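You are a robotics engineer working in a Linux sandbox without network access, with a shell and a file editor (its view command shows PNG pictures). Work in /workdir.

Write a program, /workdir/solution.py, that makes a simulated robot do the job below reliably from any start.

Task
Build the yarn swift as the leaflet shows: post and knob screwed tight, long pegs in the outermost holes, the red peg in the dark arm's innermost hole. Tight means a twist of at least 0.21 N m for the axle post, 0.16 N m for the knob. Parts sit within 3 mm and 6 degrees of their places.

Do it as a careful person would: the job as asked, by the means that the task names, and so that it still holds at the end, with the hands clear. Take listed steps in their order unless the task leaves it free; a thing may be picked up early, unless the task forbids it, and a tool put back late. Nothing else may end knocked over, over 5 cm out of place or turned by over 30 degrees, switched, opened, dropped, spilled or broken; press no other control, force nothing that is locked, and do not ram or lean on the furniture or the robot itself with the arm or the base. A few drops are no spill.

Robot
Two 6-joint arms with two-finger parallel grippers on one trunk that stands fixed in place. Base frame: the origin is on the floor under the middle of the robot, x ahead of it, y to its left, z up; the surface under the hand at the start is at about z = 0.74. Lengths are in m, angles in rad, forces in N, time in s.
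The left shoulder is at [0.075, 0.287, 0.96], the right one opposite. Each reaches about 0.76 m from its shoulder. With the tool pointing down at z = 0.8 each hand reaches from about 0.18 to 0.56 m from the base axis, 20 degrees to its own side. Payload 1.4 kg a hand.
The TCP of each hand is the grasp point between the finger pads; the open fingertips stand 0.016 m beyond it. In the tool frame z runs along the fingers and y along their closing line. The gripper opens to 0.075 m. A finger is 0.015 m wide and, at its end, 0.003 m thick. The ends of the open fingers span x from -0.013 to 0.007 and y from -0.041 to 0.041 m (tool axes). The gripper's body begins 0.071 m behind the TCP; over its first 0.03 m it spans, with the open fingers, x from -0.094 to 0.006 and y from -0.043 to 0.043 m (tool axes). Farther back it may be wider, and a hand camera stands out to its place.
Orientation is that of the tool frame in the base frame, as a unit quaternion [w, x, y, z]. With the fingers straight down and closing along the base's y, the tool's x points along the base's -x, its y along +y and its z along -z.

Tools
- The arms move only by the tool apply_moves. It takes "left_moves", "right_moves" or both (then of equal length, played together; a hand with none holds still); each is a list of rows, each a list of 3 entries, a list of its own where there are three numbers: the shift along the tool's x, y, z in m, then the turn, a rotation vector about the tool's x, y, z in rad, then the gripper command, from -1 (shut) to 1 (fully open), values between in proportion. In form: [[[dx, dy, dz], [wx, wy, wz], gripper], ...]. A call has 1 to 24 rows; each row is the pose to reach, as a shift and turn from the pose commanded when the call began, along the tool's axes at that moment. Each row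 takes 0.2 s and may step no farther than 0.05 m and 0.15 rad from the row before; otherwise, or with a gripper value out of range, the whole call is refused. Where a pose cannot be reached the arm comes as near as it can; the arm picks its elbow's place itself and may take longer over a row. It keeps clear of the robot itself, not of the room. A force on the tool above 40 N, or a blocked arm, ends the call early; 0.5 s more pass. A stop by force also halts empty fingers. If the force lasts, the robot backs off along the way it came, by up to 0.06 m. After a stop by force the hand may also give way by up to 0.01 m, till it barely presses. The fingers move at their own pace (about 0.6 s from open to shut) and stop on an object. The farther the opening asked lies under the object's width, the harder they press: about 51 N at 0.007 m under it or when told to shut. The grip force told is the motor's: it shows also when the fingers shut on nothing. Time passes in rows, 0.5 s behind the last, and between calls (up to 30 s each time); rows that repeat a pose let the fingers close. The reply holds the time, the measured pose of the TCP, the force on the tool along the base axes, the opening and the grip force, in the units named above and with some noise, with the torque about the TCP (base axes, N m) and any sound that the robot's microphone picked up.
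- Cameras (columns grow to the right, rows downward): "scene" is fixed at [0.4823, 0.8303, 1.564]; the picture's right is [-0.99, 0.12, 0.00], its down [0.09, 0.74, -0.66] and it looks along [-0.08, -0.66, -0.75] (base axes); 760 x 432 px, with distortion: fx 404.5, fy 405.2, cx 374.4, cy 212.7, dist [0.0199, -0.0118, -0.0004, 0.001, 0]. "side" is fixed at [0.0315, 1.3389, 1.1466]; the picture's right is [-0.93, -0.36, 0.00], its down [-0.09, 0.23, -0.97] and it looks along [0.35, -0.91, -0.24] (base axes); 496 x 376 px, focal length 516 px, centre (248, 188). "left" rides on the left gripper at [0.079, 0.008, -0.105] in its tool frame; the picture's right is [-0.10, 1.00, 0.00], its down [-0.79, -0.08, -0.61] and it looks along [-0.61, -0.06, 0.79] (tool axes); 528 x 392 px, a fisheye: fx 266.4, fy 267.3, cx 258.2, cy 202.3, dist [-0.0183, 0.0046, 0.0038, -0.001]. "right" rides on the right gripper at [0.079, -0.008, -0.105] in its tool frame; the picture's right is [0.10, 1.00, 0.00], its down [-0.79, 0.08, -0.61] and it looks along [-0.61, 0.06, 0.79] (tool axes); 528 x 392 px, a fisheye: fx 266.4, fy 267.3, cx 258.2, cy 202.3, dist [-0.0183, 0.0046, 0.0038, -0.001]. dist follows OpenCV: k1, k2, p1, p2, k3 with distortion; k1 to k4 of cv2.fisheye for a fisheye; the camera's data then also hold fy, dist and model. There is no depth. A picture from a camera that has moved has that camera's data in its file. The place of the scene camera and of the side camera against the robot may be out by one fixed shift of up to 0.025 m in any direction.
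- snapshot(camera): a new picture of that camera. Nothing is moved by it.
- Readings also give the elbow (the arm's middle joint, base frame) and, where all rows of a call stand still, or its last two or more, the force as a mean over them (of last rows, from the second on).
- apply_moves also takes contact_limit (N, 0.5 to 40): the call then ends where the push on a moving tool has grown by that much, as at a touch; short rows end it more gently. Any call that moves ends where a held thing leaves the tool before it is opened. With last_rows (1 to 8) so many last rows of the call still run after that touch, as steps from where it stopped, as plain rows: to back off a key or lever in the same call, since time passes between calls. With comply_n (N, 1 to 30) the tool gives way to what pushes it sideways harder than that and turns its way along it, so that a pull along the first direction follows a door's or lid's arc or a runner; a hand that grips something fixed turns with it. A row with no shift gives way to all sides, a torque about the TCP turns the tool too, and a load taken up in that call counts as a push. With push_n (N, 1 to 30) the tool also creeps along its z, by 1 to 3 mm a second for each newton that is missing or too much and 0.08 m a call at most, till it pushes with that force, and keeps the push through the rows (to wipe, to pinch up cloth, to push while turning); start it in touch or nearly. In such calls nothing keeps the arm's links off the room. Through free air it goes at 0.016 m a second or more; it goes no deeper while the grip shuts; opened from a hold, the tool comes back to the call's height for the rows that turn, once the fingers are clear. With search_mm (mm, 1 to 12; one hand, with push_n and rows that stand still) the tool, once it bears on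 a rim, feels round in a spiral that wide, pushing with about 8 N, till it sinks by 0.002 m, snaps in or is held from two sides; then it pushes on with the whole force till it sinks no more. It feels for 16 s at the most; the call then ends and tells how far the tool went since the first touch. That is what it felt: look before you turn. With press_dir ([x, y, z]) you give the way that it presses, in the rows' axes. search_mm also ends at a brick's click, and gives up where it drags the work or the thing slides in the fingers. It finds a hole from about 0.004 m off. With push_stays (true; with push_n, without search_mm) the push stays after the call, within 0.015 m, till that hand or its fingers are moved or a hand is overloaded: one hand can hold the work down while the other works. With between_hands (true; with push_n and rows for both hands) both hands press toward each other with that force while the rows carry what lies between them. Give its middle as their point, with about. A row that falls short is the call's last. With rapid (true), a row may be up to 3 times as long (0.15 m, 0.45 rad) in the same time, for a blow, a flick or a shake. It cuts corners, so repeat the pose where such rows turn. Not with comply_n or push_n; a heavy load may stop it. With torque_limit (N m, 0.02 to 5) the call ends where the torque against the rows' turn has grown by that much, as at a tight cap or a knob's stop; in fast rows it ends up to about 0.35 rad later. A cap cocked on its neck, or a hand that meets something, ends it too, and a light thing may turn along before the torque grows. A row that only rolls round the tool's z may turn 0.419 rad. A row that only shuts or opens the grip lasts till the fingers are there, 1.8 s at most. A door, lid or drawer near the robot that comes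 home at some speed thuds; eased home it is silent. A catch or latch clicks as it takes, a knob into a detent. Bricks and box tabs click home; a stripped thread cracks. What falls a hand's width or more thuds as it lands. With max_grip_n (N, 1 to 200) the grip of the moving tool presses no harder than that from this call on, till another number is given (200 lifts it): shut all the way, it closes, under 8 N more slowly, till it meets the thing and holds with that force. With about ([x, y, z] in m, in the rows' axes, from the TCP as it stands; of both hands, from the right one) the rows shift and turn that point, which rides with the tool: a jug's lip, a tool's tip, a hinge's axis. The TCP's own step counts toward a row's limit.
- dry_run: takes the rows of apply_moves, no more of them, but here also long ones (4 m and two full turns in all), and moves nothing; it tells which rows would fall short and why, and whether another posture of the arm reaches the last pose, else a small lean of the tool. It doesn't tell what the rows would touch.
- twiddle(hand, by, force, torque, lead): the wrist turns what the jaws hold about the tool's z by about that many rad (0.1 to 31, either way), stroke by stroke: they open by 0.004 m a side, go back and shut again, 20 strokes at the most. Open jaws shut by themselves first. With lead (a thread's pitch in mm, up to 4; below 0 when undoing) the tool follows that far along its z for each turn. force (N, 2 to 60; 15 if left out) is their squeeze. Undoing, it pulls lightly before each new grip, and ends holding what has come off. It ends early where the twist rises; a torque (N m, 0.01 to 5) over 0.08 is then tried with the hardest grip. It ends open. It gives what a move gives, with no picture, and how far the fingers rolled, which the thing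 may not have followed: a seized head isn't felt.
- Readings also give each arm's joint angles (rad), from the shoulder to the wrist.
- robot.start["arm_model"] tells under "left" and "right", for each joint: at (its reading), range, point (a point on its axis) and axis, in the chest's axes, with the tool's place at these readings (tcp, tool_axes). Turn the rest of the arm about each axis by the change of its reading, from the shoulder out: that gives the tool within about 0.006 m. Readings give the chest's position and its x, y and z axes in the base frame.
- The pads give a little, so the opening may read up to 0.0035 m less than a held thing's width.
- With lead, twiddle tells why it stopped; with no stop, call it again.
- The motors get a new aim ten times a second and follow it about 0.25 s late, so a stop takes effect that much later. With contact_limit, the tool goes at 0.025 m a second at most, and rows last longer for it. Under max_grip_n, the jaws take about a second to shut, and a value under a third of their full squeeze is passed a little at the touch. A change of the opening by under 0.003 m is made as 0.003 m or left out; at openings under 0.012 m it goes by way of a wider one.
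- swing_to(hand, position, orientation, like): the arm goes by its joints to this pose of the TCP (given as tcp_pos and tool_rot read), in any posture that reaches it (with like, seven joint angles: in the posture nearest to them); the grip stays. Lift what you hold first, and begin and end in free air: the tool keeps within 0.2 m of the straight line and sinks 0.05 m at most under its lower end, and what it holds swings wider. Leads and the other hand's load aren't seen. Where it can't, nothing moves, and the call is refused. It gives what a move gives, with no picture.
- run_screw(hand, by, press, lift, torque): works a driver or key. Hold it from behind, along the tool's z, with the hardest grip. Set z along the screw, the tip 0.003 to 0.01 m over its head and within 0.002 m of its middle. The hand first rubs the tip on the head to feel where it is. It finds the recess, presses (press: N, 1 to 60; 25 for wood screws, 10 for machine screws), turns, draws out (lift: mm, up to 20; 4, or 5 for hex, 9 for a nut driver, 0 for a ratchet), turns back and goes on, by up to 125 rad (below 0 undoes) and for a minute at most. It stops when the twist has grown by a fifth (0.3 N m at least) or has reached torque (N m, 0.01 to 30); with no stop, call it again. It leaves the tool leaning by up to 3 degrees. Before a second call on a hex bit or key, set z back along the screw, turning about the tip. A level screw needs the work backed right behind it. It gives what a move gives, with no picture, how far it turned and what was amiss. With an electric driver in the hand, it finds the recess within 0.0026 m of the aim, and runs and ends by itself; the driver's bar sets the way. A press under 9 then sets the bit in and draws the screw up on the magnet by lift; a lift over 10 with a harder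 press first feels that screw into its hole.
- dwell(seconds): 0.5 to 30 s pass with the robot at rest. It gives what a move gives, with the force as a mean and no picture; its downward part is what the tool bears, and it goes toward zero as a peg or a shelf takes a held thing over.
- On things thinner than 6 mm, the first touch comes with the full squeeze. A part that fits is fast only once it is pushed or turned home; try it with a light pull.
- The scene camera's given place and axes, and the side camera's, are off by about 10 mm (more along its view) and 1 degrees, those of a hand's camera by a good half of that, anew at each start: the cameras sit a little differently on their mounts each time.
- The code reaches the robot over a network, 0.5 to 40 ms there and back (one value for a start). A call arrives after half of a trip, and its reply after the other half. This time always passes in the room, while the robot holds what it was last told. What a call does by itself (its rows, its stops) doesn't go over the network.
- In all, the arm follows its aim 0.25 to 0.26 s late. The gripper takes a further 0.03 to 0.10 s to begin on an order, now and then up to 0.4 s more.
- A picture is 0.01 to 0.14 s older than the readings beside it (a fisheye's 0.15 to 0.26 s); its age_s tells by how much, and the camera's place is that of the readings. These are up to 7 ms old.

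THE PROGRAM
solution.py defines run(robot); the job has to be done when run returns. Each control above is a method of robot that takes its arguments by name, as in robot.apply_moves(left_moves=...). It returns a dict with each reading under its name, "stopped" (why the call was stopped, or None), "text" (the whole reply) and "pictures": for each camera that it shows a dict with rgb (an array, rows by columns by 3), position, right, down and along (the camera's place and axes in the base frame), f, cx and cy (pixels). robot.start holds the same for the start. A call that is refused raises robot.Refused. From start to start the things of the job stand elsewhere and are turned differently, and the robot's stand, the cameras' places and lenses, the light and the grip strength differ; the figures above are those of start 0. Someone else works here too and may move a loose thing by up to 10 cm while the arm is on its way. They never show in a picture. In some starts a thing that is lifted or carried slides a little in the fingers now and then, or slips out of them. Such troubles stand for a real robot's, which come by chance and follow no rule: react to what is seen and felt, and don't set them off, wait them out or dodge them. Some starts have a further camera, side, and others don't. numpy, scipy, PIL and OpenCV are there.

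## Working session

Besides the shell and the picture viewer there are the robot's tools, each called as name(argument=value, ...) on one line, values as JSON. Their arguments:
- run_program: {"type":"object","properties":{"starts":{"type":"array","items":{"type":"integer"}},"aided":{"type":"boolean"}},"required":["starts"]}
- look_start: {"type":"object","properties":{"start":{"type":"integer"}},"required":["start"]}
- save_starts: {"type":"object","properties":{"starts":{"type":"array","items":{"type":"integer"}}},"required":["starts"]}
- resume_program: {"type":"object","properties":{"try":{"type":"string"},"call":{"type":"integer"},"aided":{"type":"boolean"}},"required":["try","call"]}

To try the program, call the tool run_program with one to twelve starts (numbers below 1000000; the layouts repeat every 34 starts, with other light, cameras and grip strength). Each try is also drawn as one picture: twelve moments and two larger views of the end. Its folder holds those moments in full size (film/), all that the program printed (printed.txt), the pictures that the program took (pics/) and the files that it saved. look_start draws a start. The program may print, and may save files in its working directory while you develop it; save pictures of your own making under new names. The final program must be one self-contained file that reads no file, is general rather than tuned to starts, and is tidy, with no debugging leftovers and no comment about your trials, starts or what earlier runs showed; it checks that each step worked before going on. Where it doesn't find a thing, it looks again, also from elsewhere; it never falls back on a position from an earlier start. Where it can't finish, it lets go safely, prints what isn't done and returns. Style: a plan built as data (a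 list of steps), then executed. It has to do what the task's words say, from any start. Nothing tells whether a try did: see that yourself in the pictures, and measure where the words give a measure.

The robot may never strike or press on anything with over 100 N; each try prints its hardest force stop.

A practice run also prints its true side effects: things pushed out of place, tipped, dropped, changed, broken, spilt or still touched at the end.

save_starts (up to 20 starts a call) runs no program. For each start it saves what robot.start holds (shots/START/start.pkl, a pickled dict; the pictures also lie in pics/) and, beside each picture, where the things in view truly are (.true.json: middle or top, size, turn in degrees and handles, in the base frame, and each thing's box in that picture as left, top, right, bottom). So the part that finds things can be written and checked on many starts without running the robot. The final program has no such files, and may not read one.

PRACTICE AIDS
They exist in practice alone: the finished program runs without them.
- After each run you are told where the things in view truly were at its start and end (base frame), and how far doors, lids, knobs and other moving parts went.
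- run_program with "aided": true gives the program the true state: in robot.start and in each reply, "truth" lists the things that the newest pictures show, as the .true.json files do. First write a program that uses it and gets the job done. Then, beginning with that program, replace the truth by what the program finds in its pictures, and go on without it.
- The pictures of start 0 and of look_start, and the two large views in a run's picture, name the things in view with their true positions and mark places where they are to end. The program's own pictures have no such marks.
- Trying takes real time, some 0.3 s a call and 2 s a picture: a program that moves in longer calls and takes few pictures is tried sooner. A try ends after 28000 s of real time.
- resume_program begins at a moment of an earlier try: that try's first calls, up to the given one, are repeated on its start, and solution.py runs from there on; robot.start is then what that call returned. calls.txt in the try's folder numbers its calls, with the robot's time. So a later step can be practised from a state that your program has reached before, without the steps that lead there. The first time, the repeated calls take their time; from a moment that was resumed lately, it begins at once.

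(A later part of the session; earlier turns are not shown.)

```bash
cd /workdir; cat dev.py; sed -n 1,50p src/k_site.py; grep -n "def hand_balls" -B12 -A22 src/*.py | cut -d- -f3- | cut -c1-150; grep -n "def tool_axes" -A8 src/*.py; grep -n "def on_its_side\|def lean\|def heading" -A4 src/*.py; grep -n "LOWEST\b.*=\|HIGHEST\b.*=" src/b_arm.py
```

```text
import sys; sys.path.insert(0,'/workdir')
import swift as S
from swift import *
import json,glob,pickle,time
from mont import mont
np.set_printoptions(precision=3,suppress=True,linewidth=220)
def things(s):
    th={}
    for f in glob.glob(f'/workdir/shots/{s%34}/pics/*.true.json'):
        for t in json.load(open(f))['things']: th[(t['name'],tuple(t['centre']))]=t
    return list(th.values())
NAMES={'swift base':'base','cross foot':'foot','dark arm':'dark arm','light arm':'light arm','peg holder':'holder','knob':'knob','axle post':'post','short peg':'red peg'}
def truthposes(th):
    out={}; k={'glide washer':0,'long peg':0}
    for t in sorted(th,key=lambda t:t['centre'][0]):
        n=t['name']; c=t['centre']; y=np.radians(t['yaw'])
        if n in k: k[n]+=1; name=n.replace('glide ','')+f' {k[n]}'
        elif n in NAMES: name=NAMES[n]
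        else: continue
        if n=='axle post' and t['tilt']>45: T=frame(c,rot(Z*y)@LYING)@frame((0,0,-.047))
        else: T=frame((c[0],c[1],t['foot_top_z'][0]),rot(Z*(y+(PI/2 if n=='peg holder' else 0))))
        out[name]=T
    return out
def shots(run):
    L=pickle.load(open(run+'/log.pkl','rb')); out=[]; last=None
    for l in L:
        if 'left_tcp_pos' in l[2]: last=l[2]
        if l[0]=='snapshot': out.append((l[1]['camera'],last,l[2]['pic']))
    return out
def q6(r,h): return np.delete(r[h+'_joint angles'],2)
def draw(w,v,k=2,targets=None,mask=True):
    im=np.clip(v.image*(0.6+0.4*v.clear[...,None] if mask else 1),0,255).astype(np.uint8)
    im=cv2.resize(im[...,::-1],None,fx=k,fy=k,interpolation=cv2.INTER_CUBIC)
    for t,(m,_) in w.matches(v,targets or w.known(),2.0).items():
        for p,ok in zip(m.pixels,(m.strength>0)&(np.abs(m.shifts)<1.2)): cv2.circle(im,tuple(np.round(((p+.5)*k-.5)*16).astype(int).tolist()),10,(0,255,0) if ok else (0,0,255),-1,cv2.LINE_AA,4)
    return im
class Log:
    """robot proxy that records calls"""
    def __init__(s,robot):
        s.r=robot; s.Refused=robot.Refused; s.start=robot.start; s.log=[('start',{},{k:v for k,v in robot.start.items() if k!='pictures'})]; s.n=0
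        s.log[0][2]['pictures']={k:s.pack(v) for k,v in robot.start.get('pictures',{}).items() if k in SIDES}
    def pack(s,p): return dict(p,rgb=cv2.imencode('.png',p['rgb'])[1])
    def __getattr__(s,name):
        f=getattr(s.r,name)
        def g(**k):
            s.n+=1
            try: r=f(**k)
            except s.Refused as e: s.log.append((name,k,{'refused':str(e)})); raise
            e=dict(r); e['pictures']={c:s.pack(p) for c,p in (r.get('pictures') or {}).items()}; s.log.append((name,k,e)); return r
        return g
    def save(s): pickle.dump(s.log,open('log.pkl','wb'))
def unpack(e):
    e=dict(e); e['pictures']={c:dict(p,rgb=cv2.imdecode(p['rgb'],1)) for c,p in e.get('pictures',{}).items()}; return e
class Replay:
    class Refused(Exception): pass
    def __init__(s,run): s.log=pickle.load(open(run+'/log.pkl','rb')); s.start=unpack(s.log[0][2]); s.n=0
    def __getattr__(s,name):
        def g(**k):
            s.n+=1; n,kk,e=s.log[s.n]; assert n==name,(s.n,n,name)
            if 'refused' in e: raise s.Refused(e['refused'])
            return unpack(e)
        return g
def mmdeg(t): return np.round(t*([1000]*3+[57.3]*3),1)

class _P(pickle.Pickler):
    def persistent_id(s,o):
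        if isinstance(o,Shape): return next(k for k,v in SHAPES.items() if v is o)
        if isinstance(o,(Log,Replay)): return 'robot'
class _U(pickle.Unpickler):
    def persistent_load(s,k): return s.robot if k=='robot' else SHAPES[k]
def save(job,f): _P(open(f,'wb')).dump(job.__dict__)
def load(cls,f,robot=None):
    u=_U(open(f,'rb')); u.robot=robot; job=cls.__new__(cls); job.__dict__.update(u.load()); return job
Body.in_doubt=False; Body.grasp=None
Body.has_fallen=False; Builder.setbacks=0


# ---------------------------------------------------------------- the swift, and where to build it

QUARTER_TURN = spins(2, PI / 2)
# The arms are put on askew, so that their edges can be told from those of the base and foot.
ASKEW = 20 * DEG
# A part's pose in the part that bears it, and how far above that the two first meet.
Seat = namedtuple("Seat", "parent local depth")
SEATS = {
    "foot": Seat("base", frame(axes=QUARTER_TURN), 0.024),
    "post": Seat("base", frame(0.024 * Z), 0.012),
    "washer 1": Seat("post", frame(0.045 * Z), 0.0495),
    "dark arm": Seat("post", frame(0.053 * Z, spins(2, ASKEW)), 0.0415),
    "light arm": Seat("dark arm", frame(axes=QUARTER_TURN), 0.0315),
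    "washer 2": Seat("post", frame(0.073 * Z), 0.0215),
    "knob": Seat("post", frame(0.082 * Z), 0.0125),
}
OUTER_SEATS = [Seat(arm, frame((x, 0, 0.003)), 0.017)
               for arm in ("dark arm", "light arm") for x in (OUTER_HOLE, -OUTER_HOLE)]
INNER_SEATS = [Seat("dark arm", frame((x, 0, 0.003)), 0.017) for x in (INNER_HOLE, -INNER_HOLE)]
PEG_SEATS = OUTER_SEATS + INNER_SEATS + [Seat("holder", slot, 0.017) for slot in IN_HOLDER.values()]
ROTOR_RADIUS = 0.211


def in_swift(name):
    """A part's pose in the base's frame when the swift is built."""
    return frame() if name == "base" else in_swift(SEATS[name].parent) @ SEATS[name].local


def bars_before(name):
    """The long parts that are in place by the time a part is put in."""
    order = ["base", *SEATS, name]
    return [other for other in order[:order.index(name)] if not SHAPES[other].round]


def hinders(name, poses, sites):
    """How far a loose part lies from where the parts that go in before it will be."""
    shape, gap = SHAPES[name], np.inf
    for other in bars_before(name):
        local = apply(inv(sites @ in_swift(other)) @ poses, shape.balls[:, :3])
        column = SHAPES[other].bounds + [0, 0, 0, 0, 0, 1, 0]
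        room_for_hand = 0.025 if shape.round and other.endswith("arm") else 0
        gap = np.minimum(gap, (distance_to(local, column) - shape.balls[:, 3]).min(-1) - room_for_hand)
    return gap


def choose_site(world, room):
    """A pose for the base where the rotor can turn, both hands can work and little is in the way."""
    base, holder = world.parts["base"], world.parts["holder"]
                              apply(tools, [[-0.039, 0, -0.086]])], -2)
    weights = 9.81 * np.array([mass for _, _, mass in LINK_MASSES] + [0.6])
    borne = np.arange(5) + 1 >= np.arange(6)[:, None]
    levers = ((centres[..., None, :, :] - points[..., None, :]) * (borne * weights)[..., None]).sum(-2)
    return (ways * np.cross(levers, -Z)).sum(-1)


def joint_jacobian(side, joints):
    tool, points, ways = forward(side, joints)
    return np.r_[np.cross(ways, tool[:3, 3] - points).T, ways.T]


src/b_arm.py:106:def hand_balls(gap):
    finger = FINGER_BALLS + [0, gap / 2, 0, 0]
    return np.r_[finger, finger * [1, -1, 1, 1], BODY_BALLS]
src/a_geom.py:134:def tool_axes(yaw, tilt=0.0, roll=0.0):
src/a_geom.py-135-    """Fingers down, swung forward by tilt toward the heading yaw, then rolled."""
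src/a_geom.py-136-    return spins(2, yaw) @ spins(1, -np.asarray(tilt)) @ DOWN @ spins(2, roll)
src/a_geom.py-137-
src/a_geom.py-138-
src/a_geom.py-139-def strung(start, end, spacing):
src/a_geom.py-140-    count = max(2, 1 + math.ceil(norm(np.subtract(end, start)) / spacing))
src/a_geom.py-141-    return np.linspace(start, end, count)
src/a_geom.py-142-
src/a_geom.py:88:def heading(pose):
src/a_geom.py-89-    return math.atan2(pose[1, 0], pose[0, 0])
src/a_geom.py-90-
src/a_geom.py-91-
src/a_geom.py:92:def lean(pose):
src/a_geom.py-93-    """Angle between a frame's z axis and the vertical."""
src/a_geom.py-94-    return math.acos(np.clip(pose[2, 2], -1, 1))
src/a_geom.py-95-
src/a_geom.py-96-
src/a_geom.py:97:def on_its_side(pose):
src/a_geom.py-98-    return abs(pose[2, 2]) < 0.7
src/a_geom.py-99-
src/a_geom.py-100-
src/a_geom.py-101-def nudge(pose, twist):
9:LOWEST = np.array([-2.583, -1.536, 0.035, -1.536, 0.035, -2.059])
10:HIGHEST = np.array([3.019, 2.059, 3.054, 1.536, 3.107, 2.059])
```

```bash
cd /workdir; sed -n 1,108p src/b_arm.py | grep -v "^$"; sed -n 85,135p src/d_view.py; head -c 1500 mc.py
```

```text
# ---------------------------------------------------------------- the robot's build
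SIDES = {"left": 1, "right": -1}
UPPER_ARM, FOREARM, CRANK = 0.264, math.hypot(0.245, 0.06), math.atan2(0.06, 0.245)
WRIST_DROP = 0.074
WRIST_TO_TCP = np.array([0.044, 0, 0.1663])
LOWEST = np.array([-2.583, -1.536, 0.035, -1.536, 0.035, -2.059])
HIGHEST = np.array([3.019, 2.059, 3.054, 1.536, 3.107, 2.059])
JOINT_STIFFNESS = np.array([80, 75, 70, 9, 9, 9])
FULL_GAP = 0.075
SHELF = np.array([-0.04, 0, 0.8275, 0.2, 0.45, 0.0275, 0])
MAST = np.array([-0.05, 0, 1.3, 0.11, 0.11, 0.6, 0])
MOUNTS = {
    1: frame((0.0793, 0.008, -0.105), rot([-0.4964, -0.5476, 1.6013])),
    -1: frame((0.0793, -0.008, -0.105), rot([-0.5335, -0.4841, 1.4150])),
}
# Outline of the two fingers as a hand's camera sees it: x, distance behind the pad, z.
FINGER_OUTLINES = MM * np.array([
    [[-79.9, 4.17, -68.2], [-17.5, -0.13, 0.33], [-4.33, -0.23, 14.64], [7.66, 0.87, 16.46],
     [6.54, 7.13, -12.78], [6.47, 24.38, -53.98], [6.1, 25.15, -62.8]],
    [[-65.8, 3.33, -52.4], [-12.8, -0.1, 6.02], [1.98, -0.08, 16.02], [6.48, 2.2, 16.09],
     [6.18, 7.61, -12.46], [5.66, 23.65, -50.02], [4.05, 24.89, -67.3]]])
# Balls that fill a finger (y counts from its pad) and the rest of a hand: x, y, z, radius.
FINGER_BALLS = MM * np.array(
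    [(x, y, z, r) for xs, y, z, r in [
        ((-2, 4), 1.5, 13.5, 3), ((-10, 2), 2.5, 4, 4), ((-20, -9, 2), 3, -8, 5),
        ((-34, -17, -1), 6, -25, 7), ((-48, -26, -4), 10, -42, 10),
        ((-63, -35, -7), 13, -60, 13)] for x in xs])
BODY_BALLS = MM * np.array(
    [(x, y, -87, 18) for x in (-78, -44, -10) for y in (-28, 0, 28)]
    + [(x, y, -79, 13) for x in (-85, -60, -28, -3) for y in (-35, -13, 13, 35)]
    + [(-44, 0, -125, 40), (-44, 0, -166, 40), (-85, 0, -166, 35),
       (15, 0, -125, 18), (50, 0, -125, 18), (88, 0, -117, 23)])
# Balls along the links: from which joint, how far toward the next, radius.
LINK_BALLS = [(3, 0, 0.045), (2, 0.75, 0.04), (2, 0.5, 0.045), (2, 0.25, 0.05), (2, 0, 0.05),
              (1, 0.7, 0.045), (1, 0.35, 0.045), (1, 0, 0.055), (0, 0, 0.055)]
# Masses of the links, placed in the same way.
LINK_MASSES = [(1, 0.49, 1.2), (2, 0.49, 1.0), (3, 0.3, 0.45), (4, 0, 0.4)]
def forward(side, joints):
    """Tool frames, and points and directions of the six joints' axes, for joint angles."""
    slew, shoulder, elbow, pitch, yaw, roll = np.moveaxis(joints, -1, 0)
    plane = spins(2, -side * slew)
    out = plane[..., 0]
    def link(length, angle):
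        return length * (np.sin(angle)[..., None] * out + np.cos(angle)[..., None] * Z)
    slope = shoulder + elbow + pitch - PI
    root = np.array([0.06, 0.3 * side, 0.96]) + 0 * out
    points = [root - 0.06 * Z, root + 0.02 * out]
    points.append(points[-1] + link(UPPER_ARM, shoulder))
    points.append(points[-1] + link(FOREARM, shoulder + elbow - CRANK))
    points += [points[-1] - link(WRIST_DROP, slope)] * 2
    pitched = plane @ spins(1, slope)
    yawed = pitched @ spins(0, side * (yaw - PI / 2))
    axes = yawed @ spins(2, side * roll) @ DOWN
    ways = [-side * plane[..., 2]] + [plane[..., 1]] * 3
    ways += [side * pitched[..., 0], side * yawed[..., 2]]
    return (frame(points[-1] + axes @ WRIST_TO_TCP, axes),
            np.stack(points, -2), np.stack(ways, -2))
def backward(side, tools):
    """Joint angles for tool frames, and the cosine of the elbow's bend (over 1: too far)."""
    wrist = apply(tools, -WRIST_TO_TCP) - [0.06, 0.3 * side, 0.96]
    bearing = np.arctan2(wrist[..., 1], wrist[..., 0])
    axes = spins(2, -bearing) @ tools[..., :3, :3]
    yaw = np.arcsin(np.clip(axes[..., 1, 2], -1, 1))
    slope = np.arctan2(-axes[..., 0, 2], -axes[..., 2, 2])
    out = norm(wrist[..., :2]) - 0.02 + WRIST_DROP * np.sin(slope)
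    up = wrist[..., 2] + WRIST_DROP * np.cos(slope)
    stretch = (out ** 2 + up ** 2 - UPPER_ARM ** 2 - FOREARM ** 2) / (2 * UPPER_ARM * FOREARM)
    bend = np.arccos(np.clip(stretch, -1, 1))
    shoulder = np.arctan2(out, up) - np.arctan2(FOREARM * np.sin(bend),
                                                UPPER_ARM + FOREARM * np.cos(bend))
    rest = spins(0, -yaw) @ spins(1, -slope) @ axes @ DOWN
    joints = [-side * bearing, shoulder, bend + CRANK, slope + PI - shoulder - bend - CRANK,
              PI / 2 + side * yaw, side * np.arctan2(rest[..., 1, 0], rest[..., 0, 0])]
    return np.stack(joints, -1), stretch
def along_links(points, table):
    return np.stack([points[..., i, :] * (1 - share) + points[..., i + 1, :] * share
                     for i, share, _ in table], -2)
def gravity_torques(side, joints):
    tools, points, ways = forward(side, joints)
    centres = np.concatenate([along_links(points, LINK_MASSES),
                              apply(tools, [[-0.039, 0, -0.086]])], -2)
    weights = 9.81 * np.array([mass for _, _, mass in LINK_MASSES] + [0.6])
    borne = np.arange(5) + 1 >= np.arange(6)[:, None]
    levers = ((centres[..., None, :, :] - points[..., None, :]) * (borne * weights)[..., None]).sum(-2)
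    return (ways * np.cross(levers, -Z)).sum(-1)
def joint_jacobian(side, joints):
    tool, points, ways = forward(side, joints)
    return np.r_[np.cross(ways, tool[:3, 3] - points).T, ways.T]
def hand_balls(gap):
    finger = FINGER_BALLS + [0, gap / 2, 0, 0]
    return np.r_[finger, finger * [1, -1, 1, 1], BODY_BALLS]
        centres = apply(inv(self.arm.camera.pose), self.robot_balls[:, :3])
        sizes = self.focal[0] * 1.3 * (self.robot_balls[:, 3] + 0.006) / norm(centres)
        for pixel, size in zip(self.project(centres), sizes):
            cv2.circle(clear, pixel.astype(int).tolist(), int(size), 0, -1)
        self.clear = clear.astype(np.float32)

    def distance(self, points):
        """How far off the points are, counted the farther the more of them are masked."""
        local = apply(inv(self.camera), points)
        return norm(local).mean() / (0.01 + sample(self.clear, self.project(local)[None], 0).mean())

    def likeness(self, colour):
        if colour not in self.maps:
            away = (self.tones - np.float32(colour.mean)) / np.float32(colour.spread)
            self.maps[colour] = 1 / (1 + ((away ** 2).sum(2) / 4) ** 3)
        return self.maps[colour]

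    def match(self, shape, pose, screens, spread, limit):
        """Looks for a shape's edges across their expected places.

        spread is the covariance of the pose against the camera and limit the widest search in
        pixels. The rows of the result tell how far each edge shifts for a twist of the shape.
        """
        camera = self.arm.camera.pose
        to_camera = inv(camera) @ pose
        points, ways, sides, outline = shape.seen_from(inv(to_camera)[:3, 3])
        pixels = self.project(apply(to_camera, points))
        kept = sample(self.clear, pixels[None], 0)[0] > (-1 if shape is self.fingers else 0.9)
        for solids, to_screen in screens:
            if kept.any():
                kept[kept] = ~hidden_by(solids, apply(to_screen, camera[:3, 3]),
                                        apply(to_screen @ pose, points[kept]))
        if kept.sum() < 6:
            return None
        points, ways, sides, outline, pixels = (
            column[kept] for column in (points, ways, sides, outline, pixels))
        slopes = (self.project(apply(to_camera, points)[:, None] + 1e-5 * camera[:3, :3])
                  - pixels[:, None]) / 1e-5
        tangents, outs = (np.einsum("ij,ijk->ik", v @ pose[:3, :3].T, slopes) for v in (ways, sides))
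        normals = unit(tangents[:, ::-1] * [-1, 1])
        normals *= np.where((normals * outs).sum(1) < 0, -1, 1)[:, None]
        flows = np.concatenate([slopes, np.cross((points @ pose[:3, :3].T)[..., None], slopes, axis=1)], 1)
        rows = np.einsum("ijk,ik->ij", flows, normals)
        reach = np.minimum(limit, 1.7 + 3 * np.sqrt(np.abs((rows @ spread * rows).sum(1))))
        shifts, strength = self.edges_near(pixels, normals, reach, outline, shape.colour)
        weights = np.minimum(1, norm(tangents) * EDGE_SPACING / 3) * (outline | (reach < 4.5))
        return Match(shape.colour, pixels, normals, flows, rows, reach, shifts, strength, weights, outline)

    def inside(self, colour):
        return 0.65 * self.likeness(colour) + 0.35 * (1 - self.likeness(BLUE))

"""mc.py STEP NAME nsamples [layouts]: drops a part at random near where it was and plays the step kinematically"""
from fake import *
import copy,io,os
from dev import _P,_U
step,name,N=int(sys.argv[1]),sys.argv[2],int(sys.argv[3])
def clone(j):
    b=io.BytesIO(); _P(b).dump(j.__dict__); b.seek(0); k=Fake.__new__(Fake); k.__dict__.update(_U(b).load())
    allseats=OUTER_SEATS+INNER_SEATS
    k.holes=dict(j.holes); k.seats=dict(j.seats); return k
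def f(n):
    j=Fake(n); r=np.random.default_rng(n); out=[]
    try:
        for st in PLAN[:step]: getattr(j,st.action)(*st.arguments)
    except Trouble as e: return []
    p0=j.parts[name].pose[:3,3]; hub=j.parts['base'].pose[:3,3]
    while len(out)<N:
        k=clone(j); p=k.parts[name]; stance=p.shape.steady[int(os.environ.get("ST",-1))]
        c=p0+(hub-p0)*r.uniform(0,.6)+r.normal(0,.08,3); c[2]=TABLE
        pose=frame(c,spins(2,r.uniform(0,2*PI)))@stance.pose
        if any(overlap(p.shape,pose,o)>0 for o in k.world.known() if o is not p) or k.room.read(k.room.inland,balls_at(p.shape,pose)).min()<.005: continue
        k.world.put(p,None,pose,spread(1,1)); k.log=[]; t=time.time(); res='ok'
        try: getattr(k,PLAN[step].action)(*PLAN[step].arguments)
        except Trouble as e: res=str(e)
        out.append((n,pose,res,[w[0] for w in k.log]))
        if res!='ok':
            k=clone(j); k.world.put(k.parts[name],None,pose,spread(1,1)); save(k,f'mc/{name[:4]}{n}_{len(out)}.pkl')
            print(n,len(out),c[:2].roun
```

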